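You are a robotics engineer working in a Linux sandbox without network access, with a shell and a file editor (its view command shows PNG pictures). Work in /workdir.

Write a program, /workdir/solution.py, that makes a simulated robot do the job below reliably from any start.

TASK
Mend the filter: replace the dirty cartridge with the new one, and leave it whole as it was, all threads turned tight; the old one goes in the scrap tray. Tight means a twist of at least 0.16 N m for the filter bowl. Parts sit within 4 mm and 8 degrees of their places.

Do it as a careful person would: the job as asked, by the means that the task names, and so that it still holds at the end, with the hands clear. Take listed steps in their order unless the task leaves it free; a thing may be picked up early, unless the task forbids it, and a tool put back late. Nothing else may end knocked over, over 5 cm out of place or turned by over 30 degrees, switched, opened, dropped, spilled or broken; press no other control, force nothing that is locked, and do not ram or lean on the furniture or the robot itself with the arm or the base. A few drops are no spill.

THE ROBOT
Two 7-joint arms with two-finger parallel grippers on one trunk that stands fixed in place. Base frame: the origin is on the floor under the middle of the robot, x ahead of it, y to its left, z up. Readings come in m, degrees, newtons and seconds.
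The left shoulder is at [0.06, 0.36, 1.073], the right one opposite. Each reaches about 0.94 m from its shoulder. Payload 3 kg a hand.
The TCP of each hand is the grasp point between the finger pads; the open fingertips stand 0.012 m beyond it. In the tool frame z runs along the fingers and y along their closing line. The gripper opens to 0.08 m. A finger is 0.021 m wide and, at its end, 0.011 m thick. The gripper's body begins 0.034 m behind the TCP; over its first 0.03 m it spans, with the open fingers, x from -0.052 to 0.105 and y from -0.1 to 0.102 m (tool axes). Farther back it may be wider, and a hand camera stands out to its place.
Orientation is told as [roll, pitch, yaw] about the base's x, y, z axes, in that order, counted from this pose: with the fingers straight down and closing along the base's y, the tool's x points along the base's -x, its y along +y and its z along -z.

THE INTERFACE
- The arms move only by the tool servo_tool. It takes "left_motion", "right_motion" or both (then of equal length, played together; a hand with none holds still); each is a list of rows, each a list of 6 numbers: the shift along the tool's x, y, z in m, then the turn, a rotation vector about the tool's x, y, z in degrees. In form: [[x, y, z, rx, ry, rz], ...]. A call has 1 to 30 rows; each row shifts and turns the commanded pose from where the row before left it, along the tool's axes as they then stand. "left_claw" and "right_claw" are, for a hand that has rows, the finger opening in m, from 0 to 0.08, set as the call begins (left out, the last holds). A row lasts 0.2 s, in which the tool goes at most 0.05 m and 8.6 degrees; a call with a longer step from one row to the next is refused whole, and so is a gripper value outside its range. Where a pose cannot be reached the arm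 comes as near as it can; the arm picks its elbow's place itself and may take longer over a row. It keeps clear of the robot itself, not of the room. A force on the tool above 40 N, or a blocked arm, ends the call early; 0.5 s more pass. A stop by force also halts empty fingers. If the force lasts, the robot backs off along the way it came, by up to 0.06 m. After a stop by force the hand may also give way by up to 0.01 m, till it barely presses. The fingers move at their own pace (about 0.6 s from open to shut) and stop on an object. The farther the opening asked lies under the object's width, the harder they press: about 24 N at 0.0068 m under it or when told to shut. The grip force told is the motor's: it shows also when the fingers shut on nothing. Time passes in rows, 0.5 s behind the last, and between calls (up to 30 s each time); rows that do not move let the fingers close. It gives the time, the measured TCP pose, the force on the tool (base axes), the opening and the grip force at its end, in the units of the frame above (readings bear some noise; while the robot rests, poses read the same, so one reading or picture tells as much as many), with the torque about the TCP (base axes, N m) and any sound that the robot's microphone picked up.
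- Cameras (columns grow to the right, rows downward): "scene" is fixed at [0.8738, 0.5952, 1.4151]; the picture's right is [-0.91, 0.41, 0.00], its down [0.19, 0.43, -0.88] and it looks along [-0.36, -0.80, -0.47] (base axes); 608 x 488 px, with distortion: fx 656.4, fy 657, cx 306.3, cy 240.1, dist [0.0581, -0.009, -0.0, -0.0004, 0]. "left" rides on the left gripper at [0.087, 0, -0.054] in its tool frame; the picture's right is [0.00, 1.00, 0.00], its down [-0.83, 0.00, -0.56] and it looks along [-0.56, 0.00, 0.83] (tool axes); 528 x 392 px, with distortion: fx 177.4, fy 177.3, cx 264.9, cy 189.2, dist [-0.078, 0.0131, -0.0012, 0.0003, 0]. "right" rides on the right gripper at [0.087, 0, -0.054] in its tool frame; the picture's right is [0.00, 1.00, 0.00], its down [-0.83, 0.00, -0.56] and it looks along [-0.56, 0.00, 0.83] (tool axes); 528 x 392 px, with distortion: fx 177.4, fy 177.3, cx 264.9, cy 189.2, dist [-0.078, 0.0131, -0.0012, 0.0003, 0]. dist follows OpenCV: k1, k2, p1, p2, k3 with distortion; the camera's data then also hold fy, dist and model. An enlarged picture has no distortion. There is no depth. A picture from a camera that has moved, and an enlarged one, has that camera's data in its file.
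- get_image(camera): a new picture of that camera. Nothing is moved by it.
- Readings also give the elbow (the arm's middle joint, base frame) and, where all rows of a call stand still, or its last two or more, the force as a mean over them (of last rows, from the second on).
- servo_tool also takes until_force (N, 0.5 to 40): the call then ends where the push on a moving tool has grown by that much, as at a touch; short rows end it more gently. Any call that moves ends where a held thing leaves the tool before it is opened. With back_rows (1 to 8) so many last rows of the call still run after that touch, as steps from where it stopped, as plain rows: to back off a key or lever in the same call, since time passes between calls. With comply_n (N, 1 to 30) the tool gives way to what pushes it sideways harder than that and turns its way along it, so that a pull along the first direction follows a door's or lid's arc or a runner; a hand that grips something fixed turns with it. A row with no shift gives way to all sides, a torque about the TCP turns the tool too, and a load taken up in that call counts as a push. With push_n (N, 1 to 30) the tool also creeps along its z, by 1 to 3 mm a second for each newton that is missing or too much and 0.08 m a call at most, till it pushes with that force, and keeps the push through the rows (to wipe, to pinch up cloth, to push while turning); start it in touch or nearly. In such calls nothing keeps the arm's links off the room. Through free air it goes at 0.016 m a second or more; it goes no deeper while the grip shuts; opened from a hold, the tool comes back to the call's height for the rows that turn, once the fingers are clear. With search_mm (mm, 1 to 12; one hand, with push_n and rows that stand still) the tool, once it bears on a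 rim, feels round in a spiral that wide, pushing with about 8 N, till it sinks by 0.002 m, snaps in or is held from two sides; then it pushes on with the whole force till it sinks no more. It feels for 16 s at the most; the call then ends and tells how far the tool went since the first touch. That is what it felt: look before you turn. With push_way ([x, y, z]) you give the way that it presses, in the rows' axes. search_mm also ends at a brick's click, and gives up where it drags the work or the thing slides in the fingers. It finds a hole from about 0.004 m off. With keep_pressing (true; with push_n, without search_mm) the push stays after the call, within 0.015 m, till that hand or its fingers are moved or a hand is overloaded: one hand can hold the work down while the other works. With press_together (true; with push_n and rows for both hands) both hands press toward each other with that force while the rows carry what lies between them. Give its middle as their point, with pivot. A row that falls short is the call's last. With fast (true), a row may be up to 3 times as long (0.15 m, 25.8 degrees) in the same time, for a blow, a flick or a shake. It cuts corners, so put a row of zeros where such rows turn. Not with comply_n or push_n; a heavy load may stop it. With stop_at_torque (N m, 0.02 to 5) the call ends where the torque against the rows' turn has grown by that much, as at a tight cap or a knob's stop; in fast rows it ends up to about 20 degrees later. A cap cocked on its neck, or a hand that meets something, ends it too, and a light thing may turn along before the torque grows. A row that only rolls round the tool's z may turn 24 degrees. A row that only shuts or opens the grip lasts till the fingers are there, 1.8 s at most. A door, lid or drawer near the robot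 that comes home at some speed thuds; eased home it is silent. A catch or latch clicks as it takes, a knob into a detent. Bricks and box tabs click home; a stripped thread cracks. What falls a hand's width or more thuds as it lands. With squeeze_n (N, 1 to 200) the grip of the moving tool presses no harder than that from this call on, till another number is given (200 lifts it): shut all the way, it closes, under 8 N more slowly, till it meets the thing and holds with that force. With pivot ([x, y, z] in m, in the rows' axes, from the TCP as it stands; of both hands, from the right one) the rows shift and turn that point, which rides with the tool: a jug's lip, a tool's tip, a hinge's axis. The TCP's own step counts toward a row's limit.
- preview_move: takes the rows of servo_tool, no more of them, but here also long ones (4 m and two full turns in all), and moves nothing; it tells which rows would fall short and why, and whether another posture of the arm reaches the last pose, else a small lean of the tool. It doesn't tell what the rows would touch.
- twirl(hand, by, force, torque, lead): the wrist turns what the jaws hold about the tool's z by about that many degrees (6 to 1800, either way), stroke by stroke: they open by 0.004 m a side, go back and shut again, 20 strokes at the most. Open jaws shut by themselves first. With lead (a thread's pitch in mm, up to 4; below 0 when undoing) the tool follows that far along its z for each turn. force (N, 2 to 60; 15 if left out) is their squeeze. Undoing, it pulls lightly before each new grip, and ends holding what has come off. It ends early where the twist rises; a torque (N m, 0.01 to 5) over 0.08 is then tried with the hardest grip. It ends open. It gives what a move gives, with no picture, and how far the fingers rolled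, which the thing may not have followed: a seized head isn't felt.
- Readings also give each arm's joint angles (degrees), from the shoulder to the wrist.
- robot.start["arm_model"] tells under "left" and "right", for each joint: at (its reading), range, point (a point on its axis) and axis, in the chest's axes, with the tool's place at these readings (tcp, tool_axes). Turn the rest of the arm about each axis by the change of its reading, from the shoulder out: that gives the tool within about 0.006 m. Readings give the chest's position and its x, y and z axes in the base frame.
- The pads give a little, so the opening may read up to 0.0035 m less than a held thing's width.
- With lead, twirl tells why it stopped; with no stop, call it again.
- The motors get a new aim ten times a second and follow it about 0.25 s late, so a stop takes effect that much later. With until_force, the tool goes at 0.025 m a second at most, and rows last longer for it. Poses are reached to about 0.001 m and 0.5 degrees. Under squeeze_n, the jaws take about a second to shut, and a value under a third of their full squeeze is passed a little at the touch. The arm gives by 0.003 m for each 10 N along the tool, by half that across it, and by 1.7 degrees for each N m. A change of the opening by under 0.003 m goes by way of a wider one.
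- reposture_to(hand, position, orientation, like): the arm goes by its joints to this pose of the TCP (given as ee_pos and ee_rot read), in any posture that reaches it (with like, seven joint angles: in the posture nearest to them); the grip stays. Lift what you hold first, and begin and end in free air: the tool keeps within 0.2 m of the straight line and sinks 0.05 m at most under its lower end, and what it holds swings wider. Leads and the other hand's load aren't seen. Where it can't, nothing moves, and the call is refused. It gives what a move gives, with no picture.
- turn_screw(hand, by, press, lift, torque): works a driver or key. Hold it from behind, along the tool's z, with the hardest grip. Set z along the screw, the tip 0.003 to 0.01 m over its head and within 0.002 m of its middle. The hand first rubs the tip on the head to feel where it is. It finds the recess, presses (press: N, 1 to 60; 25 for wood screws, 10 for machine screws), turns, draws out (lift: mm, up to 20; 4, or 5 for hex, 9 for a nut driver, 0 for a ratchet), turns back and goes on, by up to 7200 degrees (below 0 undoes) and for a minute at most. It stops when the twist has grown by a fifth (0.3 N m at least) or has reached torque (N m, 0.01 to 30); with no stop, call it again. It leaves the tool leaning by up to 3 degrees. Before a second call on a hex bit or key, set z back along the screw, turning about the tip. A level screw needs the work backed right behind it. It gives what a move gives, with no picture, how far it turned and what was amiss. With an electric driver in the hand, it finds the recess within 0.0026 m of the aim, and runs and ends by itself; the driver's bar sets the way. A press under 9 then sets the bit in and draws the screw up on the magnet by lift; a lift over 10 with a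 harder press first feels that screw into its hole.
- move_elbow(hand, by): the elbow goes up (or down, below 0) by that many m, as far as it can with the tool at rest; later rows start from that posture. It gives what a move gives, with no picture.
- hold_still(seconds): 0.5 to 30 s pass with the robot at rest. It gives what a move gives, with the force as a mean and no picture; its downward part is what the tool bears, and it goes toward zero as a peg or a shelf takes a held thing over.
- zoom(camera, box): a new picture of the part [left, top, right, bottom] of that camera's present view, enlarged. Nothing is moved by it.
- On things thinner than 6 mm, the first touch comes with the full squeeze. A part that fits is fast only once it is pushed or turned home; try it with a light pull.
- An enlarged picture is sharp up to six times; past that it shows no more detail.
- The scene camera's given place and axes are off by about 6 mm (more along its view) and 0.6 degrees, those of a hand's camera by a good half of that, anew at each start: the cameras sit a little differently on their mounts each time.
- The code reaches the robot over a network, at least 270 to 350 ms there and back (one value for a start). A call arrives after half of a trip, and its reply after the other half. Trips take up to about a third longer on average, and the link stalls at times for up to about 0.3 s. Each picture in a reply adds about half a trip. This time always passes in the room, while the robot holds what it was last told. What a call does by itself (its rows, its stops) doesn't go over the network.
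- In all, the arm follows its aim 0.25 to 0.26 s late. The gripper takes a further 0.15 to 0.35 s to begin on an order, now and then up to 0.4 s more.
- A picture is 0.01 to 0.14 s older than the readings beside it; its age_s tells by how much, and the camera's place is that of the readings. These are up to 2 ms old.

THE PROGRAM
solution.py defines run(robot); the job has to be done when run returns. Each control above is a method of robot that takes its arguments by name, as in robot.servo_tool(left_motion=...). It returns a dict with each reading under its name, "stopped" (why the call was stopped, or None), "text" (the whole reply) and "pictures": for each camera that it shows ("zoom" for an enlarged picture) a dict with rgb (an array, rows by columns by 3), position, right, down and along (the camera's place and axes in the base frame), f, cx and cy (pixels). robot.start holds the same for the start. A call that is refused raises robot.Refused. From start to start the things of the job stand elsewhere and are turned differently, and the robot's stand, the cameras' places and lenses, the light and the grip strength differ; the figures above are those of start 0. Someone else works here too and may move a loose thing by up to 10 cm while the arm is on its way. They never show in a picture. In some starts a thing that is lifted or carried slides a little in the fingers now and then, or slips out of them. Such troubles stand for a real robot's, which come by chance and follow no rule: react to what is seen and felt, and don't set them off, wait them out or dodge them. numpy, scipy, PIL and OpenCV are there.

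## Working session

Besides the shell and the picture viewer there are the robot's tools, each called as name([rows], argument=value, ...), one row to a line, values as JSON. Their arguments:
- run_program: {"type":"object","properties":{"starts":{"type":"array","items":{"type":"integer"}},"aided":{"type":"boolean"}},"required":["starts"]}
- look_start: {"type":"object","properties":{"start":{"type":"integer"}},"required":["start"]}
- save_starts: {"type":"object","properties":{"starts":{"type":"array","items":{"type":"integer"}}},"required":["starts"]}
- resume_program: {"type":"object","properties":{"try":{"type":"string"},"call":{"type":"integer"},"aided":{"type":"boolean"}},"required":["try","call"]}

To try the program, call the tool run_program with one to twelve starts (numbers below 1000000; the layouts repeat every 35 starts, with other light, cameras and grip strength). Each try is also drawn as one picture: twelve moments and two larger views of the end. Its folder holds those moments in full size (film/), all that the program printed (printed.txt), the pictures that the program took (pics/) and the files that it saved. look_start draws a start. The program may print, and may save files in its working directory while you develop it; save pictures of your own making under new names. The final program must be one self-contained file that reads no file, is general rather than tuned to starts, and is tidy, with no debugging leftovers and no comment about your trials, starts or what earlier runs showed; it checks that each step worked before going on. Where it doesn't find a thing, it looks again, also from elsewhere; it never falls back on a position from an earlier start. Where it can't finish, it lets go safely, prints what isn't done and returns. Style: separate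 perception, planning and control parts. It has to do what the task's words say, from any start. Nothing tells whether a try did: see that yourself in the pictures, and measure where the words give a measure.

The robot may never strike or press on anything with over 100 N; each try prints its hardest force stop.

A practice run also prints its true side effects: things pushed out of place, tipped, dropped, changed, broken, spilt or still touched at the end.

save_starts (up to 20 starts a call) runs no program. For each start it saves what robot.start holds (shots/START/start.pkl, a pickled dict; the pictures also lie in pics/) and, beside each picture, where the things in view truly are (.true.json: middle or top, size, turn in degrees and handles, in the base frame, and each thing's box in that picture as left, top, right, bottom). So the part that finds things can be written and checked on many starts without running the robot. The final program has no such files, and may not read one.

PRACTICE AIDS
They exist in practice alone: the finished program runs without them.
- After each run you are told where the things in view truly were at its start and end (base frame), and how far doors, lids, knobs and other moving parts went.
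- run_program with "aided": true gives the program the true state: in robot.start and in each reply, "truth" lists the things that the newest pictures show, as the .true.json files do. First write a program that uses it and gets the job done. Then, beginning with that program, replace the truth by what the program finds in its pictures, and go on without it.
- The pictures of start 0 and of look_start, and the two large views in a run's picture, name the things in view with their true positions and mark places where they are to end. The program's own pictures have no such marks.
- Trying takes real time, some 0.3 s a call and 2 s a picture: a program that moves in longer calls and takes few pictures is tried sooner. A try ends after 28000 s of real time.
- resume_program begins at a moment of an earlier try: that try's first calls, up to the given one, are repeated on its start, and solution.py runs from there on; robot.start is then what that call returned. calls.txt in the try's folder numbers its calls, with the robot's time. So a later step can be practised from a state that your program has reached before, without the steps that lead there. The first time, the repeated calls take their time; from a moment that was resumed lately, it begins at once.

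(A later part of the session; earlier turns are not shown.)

```bash
cd /workdir && cat src/a_head.py src/c_plan.py
```

```text
"""Replace the filter's dirty cartridge with the new one.

The file has four parts: perception (pictures to poses), planning (poses to hand poses),
control (hand poses to robot calls) and the job, which strings them together and checks each step.
Lengths are in metres, angles in degrees, and places are in the robot's base frame.
"""
from collections import namedtuple
from dataclasses import dataclass, replace
from functools import cached_property
from heapq import heappop, heappush
from itertools import islice, product

import cv2
import numpy as np
from scipy import ndimage
from scipy.spatial import cKDTree
from scipy.spatial.transform import Rotation

UP = np.array([0.0, 0.0, 1.0])
CORNERS = np.array(list(product((-1, 1), repeat=3)))


def dot(a, b):
    return np.sum(a * b, axis=-1)


def length(v):
    return np.linalg.norm(v, axis=-1)


def unit(v):
    return v / np.maximum(length(v), 1e-9)[..., None]


def apart(a, b):
    """Distance between places as seen from above."""
    return length((np.asarray(a) - b)[..., :2])


def at_height(place, z):
    return np.array([place[0], place[1], z])


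def heading(degrees):
    """Level unit vectors at the given angles from the base's x."""
    angle = np.radians(degrees)
    return np.stack([np.cos(angle), np.sin(angle), np.zeros_like(angle)], axis=-1)


def bearing(v):
    return np.degrees(np.arctan2(v[1], v[0]))


def wrap(degrees):
    return (degrees + 180) % 360 - 180


def turn(vector):
    """The matrix of a rotation vector."""
    return Rotation.from_rotvec(vector, degrees=True).as_matrix()


def swing(a, b):
    """The rotation vector of the shortest turn from one direction to another; from down to up, about x."""
    normal = np.cross(a, b) + [1e-8, 0, 0]
    return unit(normal) * np.degrees(np.arctan2(length(normal), a @ b))


def lattice(middle, reach, step):
    """Evenly spaced points in a box about a middle, indexed by x, y and z."""
    ticks = [np.arange(-round(half / step), round(half / step) + 1) * step for half in reach]
    return middle + np.stack(np.meshgrid(*ticks, indexing="ij"), axis=-1)


class Setback(Exception):
    """A step didn't work out. The job looks again and goes on from what it sees."""


class Failure(Exception):
    """The job can't go on."""


# ======================================================================================
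# Planning
# ======================================================================================

TOOL_DOWN = np.diag([-1.0, 1.0, -1.0])
SHOULDERS = {"left": np.array([0.06, 0.36, 1.073]), "right": np.array([0.06, -0.36, 1.073])}
WRIST_BACK, WRIST_ASIDE = 0.207, 0.088   # from the TCP to the wrist: along the tool, and across it
ARM_SPAN = 0.705                         # from the shoulder to the wrist, a little short of straight
YAW_SPAN = 135                           # the roll that the last joint has to spare either way
MOST_LEAN = 50
GRASP_LEANS = (0, 6, -6, 14, -14, 22, -22, 32, -32, 42, -42)
WIDEST = 0.08                            # opening of the fingers
TRAVEL_HEIGHT = 0.135                    # of the TCP over the table, about
MARGIN = 0.020                           # kept under a carried part, which may slide in the fingers
ROCKING = 22                             # let go this far from resting, a part rocks into place

# The tilts at which a part may be let go, each with its handicap.
STANDING = {0: 0, ROCKING / 2: 2, ROCKING: 4}
LYING = {90 + sign * tilt: handicap for tilt, handicap in STANDING.items() for sign in (1, -1)}
RATHER_STANDING = {**STANDING, **{tilt: 30 + handicap for tilt, handicap in LYING.items()}, 180: 90}

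# A way to take a part or to put it down. Of its `sequels`, which are hand poses, one has to follow.
Option = namedtuple("Option", "handicap hand opening sequels", defaults=((),))
Spot = namedtuple("Spot", "place handicap", defaults=(0,))


@dataclass(frozen=True)
class HandPose:
    """A place of the TCP, the yaw of the upright hand, and a level rotation vector that then leans it."""
    position: np.ndarray
    yaw: float
    lean: np.ndarray

    @cached_property
    def axes(self):
        return turn(self.lean) @ turn(self.yaw * UP) @ TOOL_DOWN

    def at(self, z):
        return replace(self, position=at_height(self.position, z))

    def shifted(self, by):
        return replace(self, position=self.position + by)

    def backed(self, by):
        return self.shifted(-by * self.axes[:, 2])

    def to_tool(self, pose):
        return replace(pose, centre=(pose.centre - self.position) @ self.axes, axis=pose.axis @ self.axes)

    def to_base(self, pose):
        return replace(pose, centre=self.position + self.axes @ pose.centre, axis=self.axes @ pose.axis)


def upright(position, yaw):
    return HandPose(position, yaw, np.zeros(3))


def middle_yaw(side, position):
    """The yaw at which the last joint is in the middle of its range."""
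    return bearing(position - SHOULDERS[side]) + (45 if side == "right" else -45)


def hand_pose(side, position, axes):
    lean, middle = swing(-UP, axes[:, 2]), middle_yaw(side, position)
    return HandPose(position, middle + wrap(bearing(-turn(-lean) @ axes[:, 0]) - middle), lean)


def is_usable(side, hand):
    return abs(hand.yaw - middle_yaw(side, hand.position)) <= YAW_SPAN and length(hand.lean) <= MOST_LEAN


def rows_between(start, end, step, angle):
    """Rows for servo_tool that lead straight from one hand pose to another."""
    turning = abs(end.yaw - start.yaw) + length(end.lean - start.lean)
    count = int(np.ceil(max(length(end.position - start.position) / step, turning / angle, 1)))
    poses = [HandPose(start.position + share * (end.position - start.position),
                      start.yaw + share * (end.yaw - start.yaw), start.lean + share * (end.lean - start.lean))
             for share in np.linspace(0, 1, count + 1)]
    return [[*map(float, (after.position - before.position) @ before.axes),
             *map(float, Rotation.from_matrix(before.axes.T @ after.axes).as_rotvec(degrees=True))]
            for before, after in zip(poses, poses[1:])]


def rows_through(poses, step, angle):
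    return [row for start, end in zip(poses, poses[1:]) for row in rows_between(start, end, step, angle)]


def wrist_place(side, hand):
    along = hand.axes[:, 2]
    back = hand.position - WRIST_BACK * along
    return back + WRIST_ASIDE * unit(np.cross(along, np.cross(SHOULDERS[side] - back, along)))


def stretch(side, hand):
    """How much farther the wrist is from the shoulder than it should go; below 0 is in easy reach."""
    return length(wrist_place(side, hand) - SHOULDERS[side]) - ARM_SPAN


def outward(side, position):
    """The rotation vector, per degree, that points the fingers away from the shoulder."""
    return unit(np.cross(position - SHOULDERS[side], UP))


def leant_to_reach(side, position, yaw):
    """The hand at a place, with the least outward lean that gets it there."""
    hands = [HandPose(position, yaw, angle * outward(side, position)) for angle in range(0, 31, 3)]
    return next((hand for hand in hands if stretch(side, hand) <= 0), hands[-1])


def drawn_in(side, hand):
    """The hand, moved toward its shoulder until it is in easy reach."""
    return hand.shifted(max(stretch(side, hand) + 0.01, 0) * unit((SHOULDERS[side] - hand.position) * [1, 1, 0]))


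def choose_side(places):
    """The arm that has to stretch least to get to all of the places."""
    return min(SHOULDERS, key=lambda side: max(stretch(side, upright(place, 0)) for place in places))


def hand_boxes(opening):
    """Low and high corners, in tool axes, of boxes that enclose the hand."""
    jaw = opening / 2
    return np.array([[[-0.0105, jaw, -0.008], [0.0105, jaw + 0.015, 0.012]],      # fingertips
                     [[-0.0105, -jaw - 0.015, -0.008], [0.0105, -jaw, 0.012]],
                     [[-0.012, jaw, -0.034], [0.012, jaw + 0.027, -0.008]],       # roots of the fingers
                     [[-0.012, -jaw - 0.027, -0.034], [0.012, -jaw, -0.008]],
                     [[-0.024, -0.102, -0.064], [0.024, 0.102, -0.034]],          # body
                     [[-0.035, -0.102, -0.16], [0.035, 0.102, -0.064]],
                     [[-0.052, -0.022, -0.115], [0.110, 0.022, -0.045]],          # camera and its mount
                     [[-0.060, -0.060, -0.27], [0.060, 0.060, -0.10]]])           # neck


def overhang(hand, opening, load=None):
    """How far below the TCP the hand reaches, with its load: a shape and its pose in tool axes."""
    boxes, rise = hand_boxes(opening), hand.axes[2]
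    lowest = np.minimum(boxes[:, 0] * rise, boxes[:, 1] * rise).sum(axis=1).min()
    if load:
        part = hand.to_base(load[1])
        lowest = min(lowest, part.centre[2] - part.extent(load[0])[2] - hand.position[2])
    return -lowest


def cylinder_points(pose, radius, size):
    ring = heading(np.arange(0, 360, 20))[:, :2] @ np.linalg.svd(pose.axis[None])[2][1:]
    disc = np.vstack([radius * ring, radius / 2 * ring[::2]])
    return (pose.centre + np.linspace(-size / 2, size / 2, 7)[:, None, None] * pose.axis + disc).reshape(-1, 3)


def filter_points(foot, hose_bearing):
    """Points on top of the filter's block, hoses, tabs, neck and peg."""
    tops = [lattice(height * UP, (along, across, 0), 0.006).reshape(-1, 3)
            for along, across, height in ((0.030, 0.030, 0.030), (0.066, 0.006, 0.023), (0.012, 0.048, 0.007))]
    return foot + np.vstack([np.vstack(tops) @ turn(hose_bearing * UP).T,
                             cylinder_points(Pose(0.034 * UP, UP), 0.022, 0.008)[-27:],
                             cylinder_points(Pose(PEG_HEIGHT / 2 * UP, UP), 0.007, PEG_HEIGHT)[::2]])


def tray_points(tray):
    along = np.linspace(-1, 1, 17)
    edges = [np.stack([along, np.full_like(along, end)], axis=1) for end in (-1, 1)]
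    rim = np.vstack(edges + [edge[:, ::-1] for edge in edges]) * tray.half @ tray.axes
    return tray.centre + rim + (TRAY_HEIGHT - TRAY_FLOOR) * UP


def in_tray(tray, pose):
    if not (tray and pose):
        return False
    offset = pose.centre - tray.centre
    return bool(np.all(abs(tray.axes @ offset) < tray.half - 0.01) and offset[2] < 0.035)


class Scene:
    """What an arm has to keep clear of: the table, the known things on it and the clutter about them."""

    def __init__(self, side, table, things, tray, failed):
        """`things` are shapes with their poses; `failed` are hand poses that didn't work out."""
        self.side, self.table, self.tray, self.failed = side, table, tray, failed
        solids = [cylinder_points(pose, shape.radius, shape.length) for shape, pose in things]
        solids += [filter_points(table.foot, table.hose_bearing())] + ([tray_points(tray)] if tray else [])
        self.solids = np.vstack(solids)
        clutter = table.clutter()
        self.clutter = clutter[(apart(clutter, table.foot) > 0.075) & ~self.over_tray(clutter)]

    def over_tray(self, places):
        if not self.tray:
            return np.zeros(len(places), bool)
        return np.all(abs((places - self.tray.centre) @ self.tray.axes.T) < self.tray.half + 0.015, axis=1)

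    def ceiling(self):
        return self.solids[:, 2].max()

    def cost(self, hand, opening):
        """How unwelcome a hand pose is, by what it comes close to; infinite where it can't be."""
        floor = self.table.foot[2]
        stretched = max(stretch(self.side, hand), stretch(self.side, hand.at(floor + TRAVEL_HEIGHT)), 0)
        if hand.position[2] - overhang(hand, opening) < floor + 0.002 or stretched > 0.012:
            return np.inf
        boxes = hand_boxes(opening)

        def gaps(points):
            local = ((points - hand.position) @ hand.axes)[:, None]
            return length(np.maximum(np.maximum(boxes[:, 0] - local, local - boxes[:, 1]), 0))

        distance = apart(self.clutter, hand.position)
        clutter = self.clutter[(distance > CARTRIDGE.radius + 0.008) & (distance < 0.25)]
        fingers = np.sum(gaps(clutter + 0.02 * UP)[:, :2] < 0.006)
        body = np.sum(gaps(clutter + 0.075 * UP)[:, 4:].min(axis=1) < 0.012)
        solids = gaps(np.vstack([self.solids, self.solids - 0.012 * UP])).min(axis=1)
        low_wrist = max(floor + 0.15 - wrist_place(self.side, hand)[2], 0)
        failures = sum(apart(hand.position, other.position) < 0.02 and np.trace(hand.axes.T @ other.axes) > 2.7
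                       for other in self.failed)
        return (30 * max(1 - solids.min() / 0.012, 0) ** 3 + 5 * np.sqrt(np.sum(solids == 0))
                + 0.5 * fingers + 0.03 * body + 200 * low_wrist + 300 * stretched + 15 * failures)

    def ranked(self, options, yaw):
        """Yields the possible options, best first; among equals, those closest to a yaw."""
        queue = sorted((option.handicap + 0.1 * length(option.hand.lean) + 0.01 * abs(option.hand.yaw - yaw),
                        False, index) for index, option in enumerate(options))
        while queue:
            cost, complete, index = heappop(queue)
            option = options[index]
            if complete:
                yield option
            elif np.isfinite(more := self.cost(option.hand, option.opening)):
                later = min((min(self.cost(hand, option.opening), 25) for hand in option.sequels), default=0)
                heappush(queue, (cost + more + later, True, index))

    def free_spots(self, near, count=20):
        """Roomy spots not far from a place, away from the filter, the table's edge and the limit of reach."""
        room = self.table.room()
        cells, inland, room = (grid[room > 0.03] for grid in (self.table.cells, self.table.inland(), room))
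        room = np.minimum(room, cKDTree(self.solids[:, :2]).query(cells[:, :2])[0])
        distance = apart(cells, SHOULDERS[self.side])
        cost = (150 * np.maximum(0.075 - room, 0) + 150 * np.maximum(0.125 - apart(cells, self.table.foot), 0)
                + 240 * np.maximum(0.14 - inland, 0) + 90 * np.maximum(distance - 0.72, 0) + 30 * apart(cells, near))
        cost[(room < 0.035) | (distance > WRIST_ASIDE + ARM_SPAN - 0.01) | self.over_tray(cells)] = np.inf
        spots = []
        while len(spots) < count and np.isfinite(cost).any():
            spots.append(Spot(cells[cost.argmin()], cost.min()))
            cost[apart(cells, spots[-1].place) < 0.03] = np.inf
        return spots


def grip_on(shape, hand, pose):
    """A part's pose in tool axes. A cartridge's top is whichever end is nearer to the palm."""
    grip = hand.to_tool(pose)
    return replace(grip, axis=-grip.axis) if shape is CARTRIDGE and grip.axis[2] > 0 else grip


def width_in(shape, grip):
    """The part's size between the fingers."""
    return shape.length if abs(grip.axis[1]) > 0.7 else 2 * shape.radius


def opening_for(shape, grip):
    return width_in(shape, grip) + 0.018


def hand_for(shape, grip, spot, yaw, tilt=0.0):
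    """The hand pose that rests a held part on a spot at a tilt."""
    righting = swing(upright(spot, yaw).axes @ grip.axis, UP)
    hand = HandPose(np.zeros(3), yaw, righting - tilt * unit(righting))
    part = hand.to_base(grip)
    return hand.shifted(spot + part.extent(shape)[2] * UP - part.centre)


def can_put_down(shape, grip, tilt):
    """Whether the hand stays off the table when it rests a held part on it at a tilt."""
    hand = hand_for(shape, grip, np.zeros(3), 0, tilt)
    return length(hand.lean) <= MOST_LEAN - 4 and hand.position[2] > overhang(hand, opening_for(shape, grip)) + 0.004


def resting_axis(pose):
    """A part's axis, made truly upright or level where it is nearly so."""
    if abs(pose.axis[2]) > 0.975:
        return np.sign(pose.axis[2]) * UP
    return unit(pose.axis * [1, 1, 0]) if abs(pose.axis[2]) < 0.15 else pose.axis


def hand_along(side, position, closing, along):
    return hand_pose(side, position, np.column_stack([np.cross(closing, along), closing, along]))


def holds(shape, axis):
    """Yields closing lines on a part, each with how far toward its top and how far short of its axis
    the TCP may lie. Taken by its ends, the open bowl has to be held at its rim."""
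    level = unit(np.cross(axis, UP + [1e-6, 0, 0]))
    for angle in range(0, 360, 15):
        yield turn(angle * axis) @ level, (-0.012, -0.005, 0.005, 0.012), (0, 0.004, 0.008)
    for end in (1, -1):
        yield end * axis, (0,), (0.016, 0.020) if shape is BOWL else (0, 0.004, 0.008)


def grasps(side, shape, pose, to_stand):
    """Ways to take a part. With `to_stand`, those come first from which it can be put down a quarter
    turn nearer to upright."""
    pose = replace(pose, axis=resting_axis(pose))
    next_tilt = ROCKING + (90 if pose.tilt > 135 else 0)
    options = []
    for (closing, offsets, backs), lean in product(holds(shape, pose.axis), GRASP_LEANS):
        if abs(closing[2]) > 0.52:
            continue
        hand = hand_along(side, pose.centre, closing, turn(lean * closing) @ unit(closing[2] * closing - UP))
        if not is_usable(side, hand):
            continue
        central = grip_on(shape, hand, pose)
        for offset, back in product(offsets, backs):
            grip = replace(central, centre=back * UP - offset * central.axis)
            if grip.extent(shape)[2] - grip.centre[2] > 0.031:
                continue
            handicap = 400 * abs(offset - 0.005) + 600 * (back - backs[0]) + 4 * abs(grip.axis[1])
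            if to_stand and pose.tilt > ROCKING and not can_put_down(shape, grip, next_tilt):
                handicap += 20
            options.append(Option(handicap, hand.shifted(-hand.axes @ grip.centre), opening_for(shape, grip)))
    return options


def righting_grasps(side, shape, place, axis):
    """The plainest ways to take a part that lies on a place so that it can then be stood up."""
    level = unit(axis * [1, 1, 0])
    hands = [hand_along(side, place + (shape.radius + 0.005) * UP + 0.008 * top, way * np.cross(top, UP),
                        unit(-UP - 0.6 * top))
             for top in ((level, -level) if shape is CARTRIDGE else (level,)) for way in (1, -1)]
    return [hand for hand in hands if is_usable(side, hand)]


def placements(side, shape, grip, spots, first_yaw, tilts, to_stand):
    """Ways to put a held part down. With `to_stand`, a part left lying needs room to be taken again."""
    options = []
    for spot, yaw, tilt in product(spots, first_yaw + np.arange(-270, 271, 15), tilts):
        if abs(yaw - middle_yaw(side, spot.place)) <= YAW_SPAN:
            hand = hand_for(shape, grip, spot.place, yaw, tilt)
            if length(hand.lean) <= MOST_LEAN:
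                again = to_stand and tilt in LYING
                sequels = righting_grasps(side, shape, spot.place, hand.axes @ grip.axis) if again else ()
                options.append(Option(tilts[tilt] + spot.handicap, hand, opening_for(shape, grip), sequels))
    return options
```

```bash
cd /workdir && cat src/e_job.py
```

```text
# ======================================================================================
# The job
# ======================================================================================

PITCH = 0.002        # of the bowl's thread
THREAD = 720         # from where it takes hold to tight
STROKE = 185         # one turn of the wrist
MOST_STROKES = 8
TIGHT_TWIST = 0.24   # N m; half as much again as the task asks
MOST_STEPS = 30
MOST_SETBACKS = 12
APPROACH = 0.035     # the last part of the way to a grasp, which goes along the fingers


@dataclass(eq=False)
class Part:
    name: str
    shape: Shape
    pose: Pose = None   # where it was last seen; None if it can't be found


class Job:
    def __init__(self, robot):
        self.robot = robot
        self.arms = {side: Arm(robot, side) for side in SHOULDERS}
        self.bowl = Part("bowl", BOWL)
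        self.old = Part("dirty cartridge", CARTRIDGE)
        self.new = Part("new cartridge", CARTRIDGE)
        self.arm = self.camera = self.table = self.tray = self.seat = None
        self.held = self.grip = None
        self.thread = "tight"   # or "loose", or "jammed"
        self.screwed = 0        # how far the bowl has been turned on since it was last undone
        self.bad_grasps, self.bad_placements = [], []   # hand poses that ended in a setback or got nowhere

    # ---- what is known

    @property
    def parts(self):
        return self.bowl, self.old, self.new

    @property
    def foot(self):
        return self.seat.centre - SEAT_HEIGHT * UP

    def scene(self, without=None):
        things = [(part.shape, part.pose) for part in self.parts if part.pose and part not in (without, self.held)]
        failed = self.bad_placements if self.held else self.bad_grasps
        return Scene(self.arm.side, self.table, things, self.tray, failed)

    def is_seated(self, part, rise=0.0035):
        """Whether a part is on the filter's axis and at most so much above its place."""
        return bool(part.pose and apart(part.pose.centre, self.seat.centre) < 0.004 and part.pose.tilt < 8
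                    and -0.004 < part.pose.centre[2] - self.seat.centre[2] < rise)

    def bowl_is_on(self):
        return self.is_seated(self.bowl, rise=0.012)

    def is_scrapped(self):
        return in_tray(self.tray, self.old.pose)

    def left_to_do(self):
        if self.seat is None or self.table is None:
            return ["finding the filter, and all that follows"]
        done = {"dirty cartridge into the scrap tray": self.is_scrapped(),
                "new cartridge into the filter": self.is_seated(self.new),
                "bowl on and tight": self.is_seated(self.bowl) and self.thread == "tight"}
        return [name for name, is_done in done.items() if not is_done]

    # ---- looking

    def park(self, arm):
        shoulder = SHOULDERS[arm.side]
        arm.move(upright(shoulder + [0.34, np.sign(shoulder[1]) * 0.09, 0.13], 0))

    def first_looks(self):
        """Yields cameras that may see the work: the fixed one, then each hand's from several places."""
        fixed = Camera(self.robot, "scene")
        yield fixed
        for arm in self.arms.values():
            self.park(arm)
        yield fixed
        for side, arm in self.arms.items():
            camera, shoulder = Camera(self.robot, side, arm), SHOULDERS[side]
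            for ahead, inward in ((0.55, 0.33), (0.42, 0.33), (0.5, 0.1)):
                arm.move(upright(shoulder + [ahead, -np.sign(shoulder[1]) * inward, 0.08], 0))
                yield camera
            self.park(arm)

    def find_filter(self):
        """Finds the closed filter roughly, and the new cartridge if it shows."""
        middle = sum(SHOULDERS.values()) / 2 + [0.6, 0, 0]
        stances = [(UP, lattice(middle - drop * UP, (0.42, 0.5, 0), 0.003)) for drop in np.arange(0.05, 0.36, 0.05)]
        for camera in self.first_looks():
            for guess in camera.guesses(CLOSED_FILTER, [stances]):
                seen = camera.confirm(CLOSED_FILTER, guess, 0.006)
                if seen and seen.tilt < 10:
                    self.camera = camera
                    self.old.pose = self.bowl.pose = self.seat = replace(seen, axis=UP)
                    self.new.pose = self.search(self.new)
                    return
        raise Failure("the filter is nowhere to be seen")

    def choose_arm(self):
        places = [self.foot + 0.2 * UP] + ([self.new.pose.centre] if self.new.pose else [])
        self.arm = self.arms[choose_side(places)]
        for arm in self.arms.values():
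            if arm is not self.arm:
                self.park(arm)
        self.camera = Camera(self.robot, self.arm.side, self.arm)

    def calibrate(self):
        """Looks at the filter from several sides, for its exact place and the hand camera's error."""
        side, sightings = self.arm.side, []
        middle, reach = middle_yaw(side, self.seat.centre), 0.022
        expected = self.seat
        self.arm.move(upright(self.foot + 0.2 * UP, self.arm.pose.yaw))
        for yaw, lean in ((100, 10), (45, 28), (0, 0), (-45, 28), (-90, 0), (-60, 14), (20, 14), (75, 0)):
            hand = HandPose(expected.centre, middle + yaw, lean * outward(side, expected.centre))
            self.arm.move(hand.backed(0.075 if sightings else 0.095))
            seen = self.camera.confirm(CLOSED_FILTER, expected, reach)
            if seen:
                sightings.append((self.arm.axes, seen.centre))
                shift, centre, miss = camera_shift(sightings)
                expected, reach = Pose(centre, UP), 0.014
                if len(sightings) >= 5 and miss < 0.0015:
                    self.camera.shift = shift
                    self.old.pose = self.bowl.pose = self.seat = expected
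                    self.table = TableMap(self.foot)
                    return
                if len(sightings) >= 5:
                    del sightings[np.argmax([length(place + axes @ shift - centre) for axes, place in sightings])]
        raise Failure("the hand's camera doesn't see the filter plainly")

    def overviews(self):
        """Takes the hand to one high viewpoint after another, and maps the table from each."""
        side = self.arm.side
        ahead = middle_yaw(side, self.foot)
        for back, aside, yaw in ((0.10, 0, 0), (0.02, 0, ahead), (0.02, 0, ahead + np.sign(ahead) * 100),
                                 (0.02, 0, ahead - np.sign(ahead) * 100), (0.2, 0.1, 0), (0.2, -0.1, 0)):
            self.travel(leant_to_reach(side, self.foot + [-back, aside, 0.21], yaw), WIDEST)
            view = self.camera.whole()
            self.table.add(view, self.camera.clear_rows())
            yield view

    def confirm(self, part, expected, reach):
        """The part's pose if it is within reach of the expected one, else None."""
        offset = expected.centre - self.seat.centre
        filled = part is self.bowl and length(offset[:2]) < 0.015 and offset[2] < 0.04
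        return self.camera.confirm(FILLED_BOWL if filled else part.shape, expected, reach)

    def may_rest(self, part, pose):
        """Whether a pose is on the table or not far above it, and not that of another part."""
        bottom = pose.centre[2] - pose.extent(part.shape)[2] - self.foot[2]
        return -0.012 < bottom < 0.09 and not any(
            other is not part and other.shape is part.shape and is_plain(other.pose)
            and length(pose.centre - other.pose.centre) < 0.025 for other in self.parts)

    def search(self, part):
        """Looks for a part anywhere in view, standing or fallen."""
        best = None
        for guess in self.camera.guesses(part.shape, resting_stances(part.shape, self.foot)):
            pose = self.may_rest(part, guess) and self.confirm(part, guess, 0.006)
            if not (pose and self.may_rest(part, pose)):
                continue
            if part is self.bowl:
                other_way = mirrored(BOWL, pose)
                best = best_of(best, pose, self.may_rest(part, other_way) and self.confirm(part, other_way, 0.004))
            elif pleats_are_brown(self.camera.latest, pose) is (part is self.old):
                best = best_of(best, pose)
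            if is_plain(best):
                break
        return best if best and best.support >= FAIR_SUPPORT else None

    def review(self, parts, least_views=1):
        """Looks from on high until the tray and these parts are plainly seen, or no viewpoint is left."""
        expected, tray = {part: part.pose for part in parts}, None
        for part in parts:
            part.pose = None
        for views, view in enumerate(self.overviews(), 1):
            if not (tray and tray.whole):
                tray = find_tray(view, self.foot) or tray
            for part in parts:
                if expected[part] and not is_plain(part.pose):
                    part.pose = best_of(part.pose, self.confirm(part, expected[part], 0.014))
            for part in parts:
                if not is_plain(part.pose):
                    part.pose = best_of(part.pose, self.search(part))
            if views >= least_views and tray and all(is_plain(part.pose) for part in parts):
                break
        self.tray = tray

    def check_grip(self):
        """Measures how the held part sits in the fingers, in which it may have slid down."""
        expected = self.arm.pose.to_base(self.grip)
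        if expected.tilt < 30:
            slid = replace(expected, centre=expected.centre - 0.010 * UP)
            seen = self.confirm(self.held, slid, (0.006, 0.006, 0.016))
            if seen:
                self.grip = grip_on(self.held.shape, self.arm.pose, seen)

    # ---- moving and handling

    def clear_height(self, *hands):
        """The TCP's height at which the hand and its load pass over everything in these postures."""
        load = self.held and (self.held.shape, self.grip)
        return self.scene().ceiling() + MARGIN + max(overhang(hand, WIDEST, load) for hand in hands)

    def rise(self, target=None):
        """Goes straight up until the way to a target is clear, allowing for a load that has slid."""
        for _ in range(3):
            here = self.arm.pose
            height = self.clear_height(here, target or here)
            if here.position[2] > height - 0.004:
                return
            top = here.at(height)
            self.arm.move(top if self.arm.can_follow([top]) else drawn_in(self.arm.side, top))
            if self.held:
                self.check_grip()

    def travel(self, target, opening=None):
        """Takes the hand over a pose, or to it if it is high enough."""
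        self.rise(target)
        self.arm.move(target.at(max(target.position[2], self.clear_height(self.arm.pose, target))), opening)

    def choose(self, options, without=None):
        """The best option that the arm can travel to."""
        here = self.arm.pose
        for option in islice(self.scene(without).ranked(options, here.yaw), 20):
            height = self.clear_height(here, option.hand)
            if self.arm.can_follow([here.at(height), option.hand.at(height), option.hand]):
                return option
        raise Setback("no pose of the hand fits there")

    def hover(self, part, to_stand):
        """Brings the open hand over a part, following it if it has moved, and gives the pose to take it in."""
        for _ in range(4):
            expected = part.pose
            grasp = self.choose(grasps(self.arm.side, part.shape, expected, to_stand), without=part)
            self.travel(grasp.hand.backed(APPROACH), grasp.opening)
            part.pose = self.confirm(part, expected, 0.016)
            if not part.pose:
                raise Setback(f"the {part.name} is no longer where it was")
            moved = part.pose.centre - expected.centre
            if abs(resting_axis(part.pose) @ resting_axis(expected)) > 0.995 and length(moved) < 0.006:
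                return grasp.hand.shifted(moved)
        raise Setback(f"the {part.name} doesn't keep still")

    def lower_to(self, hand):
        """Lowers the open hand from over a grasp to it, last along the fingers."""
        before = hand.backed(APPROACH)
        self.arm.settle(before.at(self.arm.position[2]))
        if self.arm.feel([before, hand], force=6, step=0.005):
            raise Setback("the hand met something on its way down")

    def close_on(self, part):
        self.arm.close_on(width_in(part.shape, self.arm.pose.to_tool(part.pose)))
        grip = grip_on(part.shape, self.arm.pose, part.pose)
        self.held, self.grip = part, replace(grip, centre=grip.centre * [1, 0, 1])

    def let_go(self):
        part, self.held = self.held, None
        part.pose = self.arm.pose.to_base(self.grip)
        self.arm.open(opening_for(part.shape, self.grip))

    def pick(self, part, to_stand=True):
        """Goes down to a part, looks that it is between the fingers, and lifts it."""
        hand = self.hover(part, to_stand)
        self.bad_grasps.append(hand)
        self.lower_to(hand)
        seen = self.confirm(part, part.pose, 0.008)
        if is_plain(seen) and apart(seen.centre, part.pose.centre) > 0.002:
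            hand, part.pose = hand.shifted((seen.centre - part.pose.centre) * [1, 1, 0]), seen
        self.arm.settle(hand)
        self.close_on(part)
        if not self.arm.pull_free():
            raise Setback(f"the {part.name} is stuck")
        self.bad_grasps.pop()
        self.rise()

    def go_over(self, spots, tilts, to_stand=False):
        """Carries the held part over the best of some spots, and gives the pose that rests it there."""
        options = placements(self.arm.side, self.held.shape, self.grip, spots, self.arm.pose.yaw, tilts, to_stand)
        hand = self.choose(options).hand
        self.travel(hand)
        return hand

    def set_down(self, hand):
        """Lowers the held part from over a placement until it rests, lets go, and looks how it stays."""
        part = self.held
        self.bad_placements.append(hand)
        self.arm.move(hand.shifted(0.03 * UP))
        if not self.arm.feel_down(0.042, force=4):
            raise Setback(f"nothing bore the {part.name}")
        self.bad_placements.pop()
        self.let_go()
        self.rise()
        self.expect(part, part.pose)

    def expect(self, part, pose):
        """Looks whether a part has come to rest as meant, and where it is if not."""
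        seen = self.confirm(part, pose, 0.012)
        part.pose = seen or pose
        if not seen or abs(seen.axis @ pose.axis) < 0.99:
            self.review([part])

    def put_aside(self):
        """Puts the held part on a free spot of the table, as upright as the grip allows."""
        part = self.held
        hand = self.go_over(self.scene().free_spots(self.arm.position), RATHER_STANDING, to_stand=True)
        self.set_down(hand)
        if part.pose and part.pose.tilt > ROCKING:
            self.bad_placements.append(hand)

    def align(self, hand, bottom):
        """Holds the part upright over the filter's axis with its lower end at a height."""
        part, spot = self.held, at_height(self.foot, bottom)
        for _ in range(5):
            self.check_grip()
            pose = self.arm.pose.to_base(self.grip)
            lower_end = pose.centre - part.shape.length / 2 * pose.axis
            if apart(lower_end, spot) < 0.001 and abs(lower_end[2] - bottom) < 0.004 and pose.tilt < 2:
                return
            self.arm.settle(hand_for(part.shape, self.grip, spot, hand.yaw))
        if apart(lower_end, spot) > 0.003:
            raise Setback(f"the {part.name} won't line up with the filter")

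    def lower_onto_filter(self, force):
        """Lowers the held part until it rests, and tells how far above its place that is."""
        over = self.arm.pose.to_base(self.grip).centre[2] - self.seat.centre[2]
        if not self.arm.feel_down(over + 0.012, force, step=0.002):
            raise Setback(f"the {self.held.name} didn't come to rest on the filter")
        self.check_grip()
        return self.arm.pose.to_base(self.grip).centre[2] - self.seat.centre[2]

    def grip_bowl(self, yaw):
        """Takes hold of the bowl where it sits on the neck, ready for a stroke."""
        self.bowl.pose = Pose(at_height(self.foot, self.bowl.pose.centre[2]), UP)
        hand = upright(self.bowl.pose.centre + 0.005 * UP, yaw)
        if length(self.arm.position - hand.position) > 0.005:
            self.travel(hand, WIDEST)
            self.lower_to(hand)
        self.arm.settle(hand)
        self.close_on(self.bowl)

    # ---- the steps

    def take_off_bowl(self):
        start = middle_yaw(self.arm.side, self.foot) - STROKE / 2
        for _ in range(MOST_STROKES):
            self.grip_bowl(start)
            self.thread, self.screwed = "loose", 0
            if self.arm.screw(-STROKE, PITCH, stop_at_torque=0.8):
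                self.rock_loose()
            if self.arm.pull_free():
                self.rise()
                self.put_aside()
                return
            self.let_go()
        raise Failure("the bowl doesn't come off")

    def rock_loose(self):
        """Frees a bowl that binds at the start of its thread, by turning it in a little and back."""
        self.arm.screw(20, PITCH, stop_at_torque=0.15)
        if self.arm.screw(-45, PITCH, stop_at_torque=0.8):
            raise Failure("the bowl is seized")

    def move_aside(self, part):
        """Takes a part that has fallen or is in the way to a free spot, and turns it toward upright."""
        self.pick(part)
        self.put_aside()

    def scrap_old(self):
        self.pick(self.old, to_stand=False)
        for _ in range(3):
            hand = self.go_over([Spot(self.tray.centre)], {**STANDING, **LYING})
            expected, self.tray = self.tray, find_tray(self.camera.whole(), self.foot)
            if not self.tray:
                break
            if apart(self.tray.centre, expected.centre) < 0.015:
                self.set_down(hand)
                return
        raise Setback("the tray is no longer where it was")

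    def seat_new(self):
        self.pick(self.new)
        hand = self.go_over([Spot(self.seat.centre - CARTRIDGE.length / 2 * UP)], {0: 0})
        for _ in range(3):
            self.align(hand, self.foot[2] + PEG_HEIGHT + 0.008)
            if self.lower_onto_filter(force=7) < 0.010:
                self.let_go()
                self.rise()
                self.expect(self.new, self.seat)
                return
            self.arm.move(self.arm.pose.shifted(0.015 * UP))
        raise Setback("the new cartridge doesn't go over the peg")

    def put_on_bowl(self):
        self.pick(self.bowl)
        hand = self.go_over([Spot(self.seat.centre - BOWL.length / 2 * UP)], {0: 0})
        self.align(hand, self.seat.centre[2] + CARTRIDGE.length / 2 + 0.008)
        for _ in range(3):
            self.align(hand, self.foot[2] + PEG_HEIGHT - 0.004)
            if self.lower_onto_filter(force=5) < 0.0065 or not self.arm.pull_free():
                self.let_go()
                self.rise()
                self.expect(self.bowl, self.bowl.pose)
                self.expect(self.new, self.seat)
                return
        raise Setback("the bowl doesn't go over the neck")

    def tighten_bowl(self):
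        start = middle_yaw(self.arm.side, self.foot) + STROKE / 2
        for _ in range(MOST_STROKES):
            self.grip_bowl(start)
            snug = self.arm.screw(STROKE, PITCH, stop_at_torque=0.15)
            self.screwed += start - self.arm.pose.yaw
            cocked = snug and self.screwed < THREAD - STROKE
            tight = snug and not cocked and self.draw_up()
            self.let_go()
            if tight or cocked:
                break
        self.thread = "tight" if tight else "jammed"
        self.rise()
        self.expect(self.bowl, self.seat)

    def draw_up(self):
        """Turns the snug bowl on in small steps, and tells whether it got tight."""
        for _ in range(12):
            self.arm.screw(2.5, PITCH)
            if self.arm.steady_twist() >= TIGHT_TWIST:
                return True
        return False

    # ---- the order of the steps

    def next_step(self):
        """The step that is due by what has been seen, or None if none is."""
        for part in (self.bowl, self.new):
            if not part.pose:
                raise Failure(f"the {part.name} can't be found")
        if self.old.pose and not self.tray:
            raise Failure("the scrap tray can't be found")
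        if self.bowl_is_on():
            if not self.is_seated(self.new) or self.thread == "jammed":
                return self.take_off_bowl
        elif (self.bowl.pose.tilt > ROCKING or apart(self.bowl.pose.centre, self.foot) < 0.05
              or in_tray(self.tray, self.bowl.pose)):
            return lambda: self.move_aside(self.bowl)
        if self.old.pose and not self.is_scrapped():
            return self.scrap_old
        if not self.is_seated(self.new):
            return self.seat_new if self.new.pose.tilt <= ROCKING else lambda: self.move_aside(self.new)
        if not self.bowl_is_on():
            return self.put_on_bowl
        return None if self.thread == "tight" else self.tighten_bowl

    def make_safe(self):
        """Puts down what the hand holds, and takes the hand up out of the way."""
        if self.held and not self.arm.least_opening:
            self.held.pose, self.held = self.arm.pose.to_base(self.grip), None
        if self.held and not self.arm.pull_free():
            self.let_go()
        if self.held:
            self.rise()
            self.put_aside()
        elif self.arm.opening > 0.005:
            self.arm.open(min(self.arm.opening + 0.006, WIDEST))
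        self.rise()

    def work(self):
        self.find_filter()
        self.choose_arm()
        self.calibrate()
        self.review([self.new], least_views=3)
        reviewed, setbacks = False, 0
        for _ in range(MOST_STEPS):
            try:
                step = self.next_step()
                if step:
                    reviewed = False
                    step()
                    continue
                if reviewed:
                    return
                self.review(self.parts)
                reviewed = True
            except Setback as setback:
                print(f"Setback: {setback}.")
                setbacks += 1
                if setbacks > MOST_SETBACKS:
                    break
                self.recover()
        raise Failure("the job isn't getting anywhere")

    def recover(self):
        for _ in range(3):
            try:
                self.make_safe()
                self.review(self.parts)
                return
            except Setback as setback:
                print(f"Setback: {setback}.")
        raise Failure("the hand can't get clear")

    def give_up(self):
        """Leaves what the hand holds on a free spot, or failing that on whatever is under it."""
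        try:
            self.make_safe()
        except Setback:
            if self.held and self.arm.least_opening:
                self.arm.feel_down(self.arm.position[2] - self.foot[2], force=4)
                self.let_go()
            self.make_safe()


def run(robot):
    job = Job(robot)
    try:
        job.work()
    except (Setback, Failure, robot.Refused) as trouble:
        print(f"Stopped: {trouble}.")
        if job.table:
            try:
                job.give_up()
            except (Setback, robot.Refused) as further:
                print(f"Stopped: {further}.")
    undone = job.left_to_do()
    print("Not done: " + "; ".join(undone) + "." if undone else "The filter is mended.")
```

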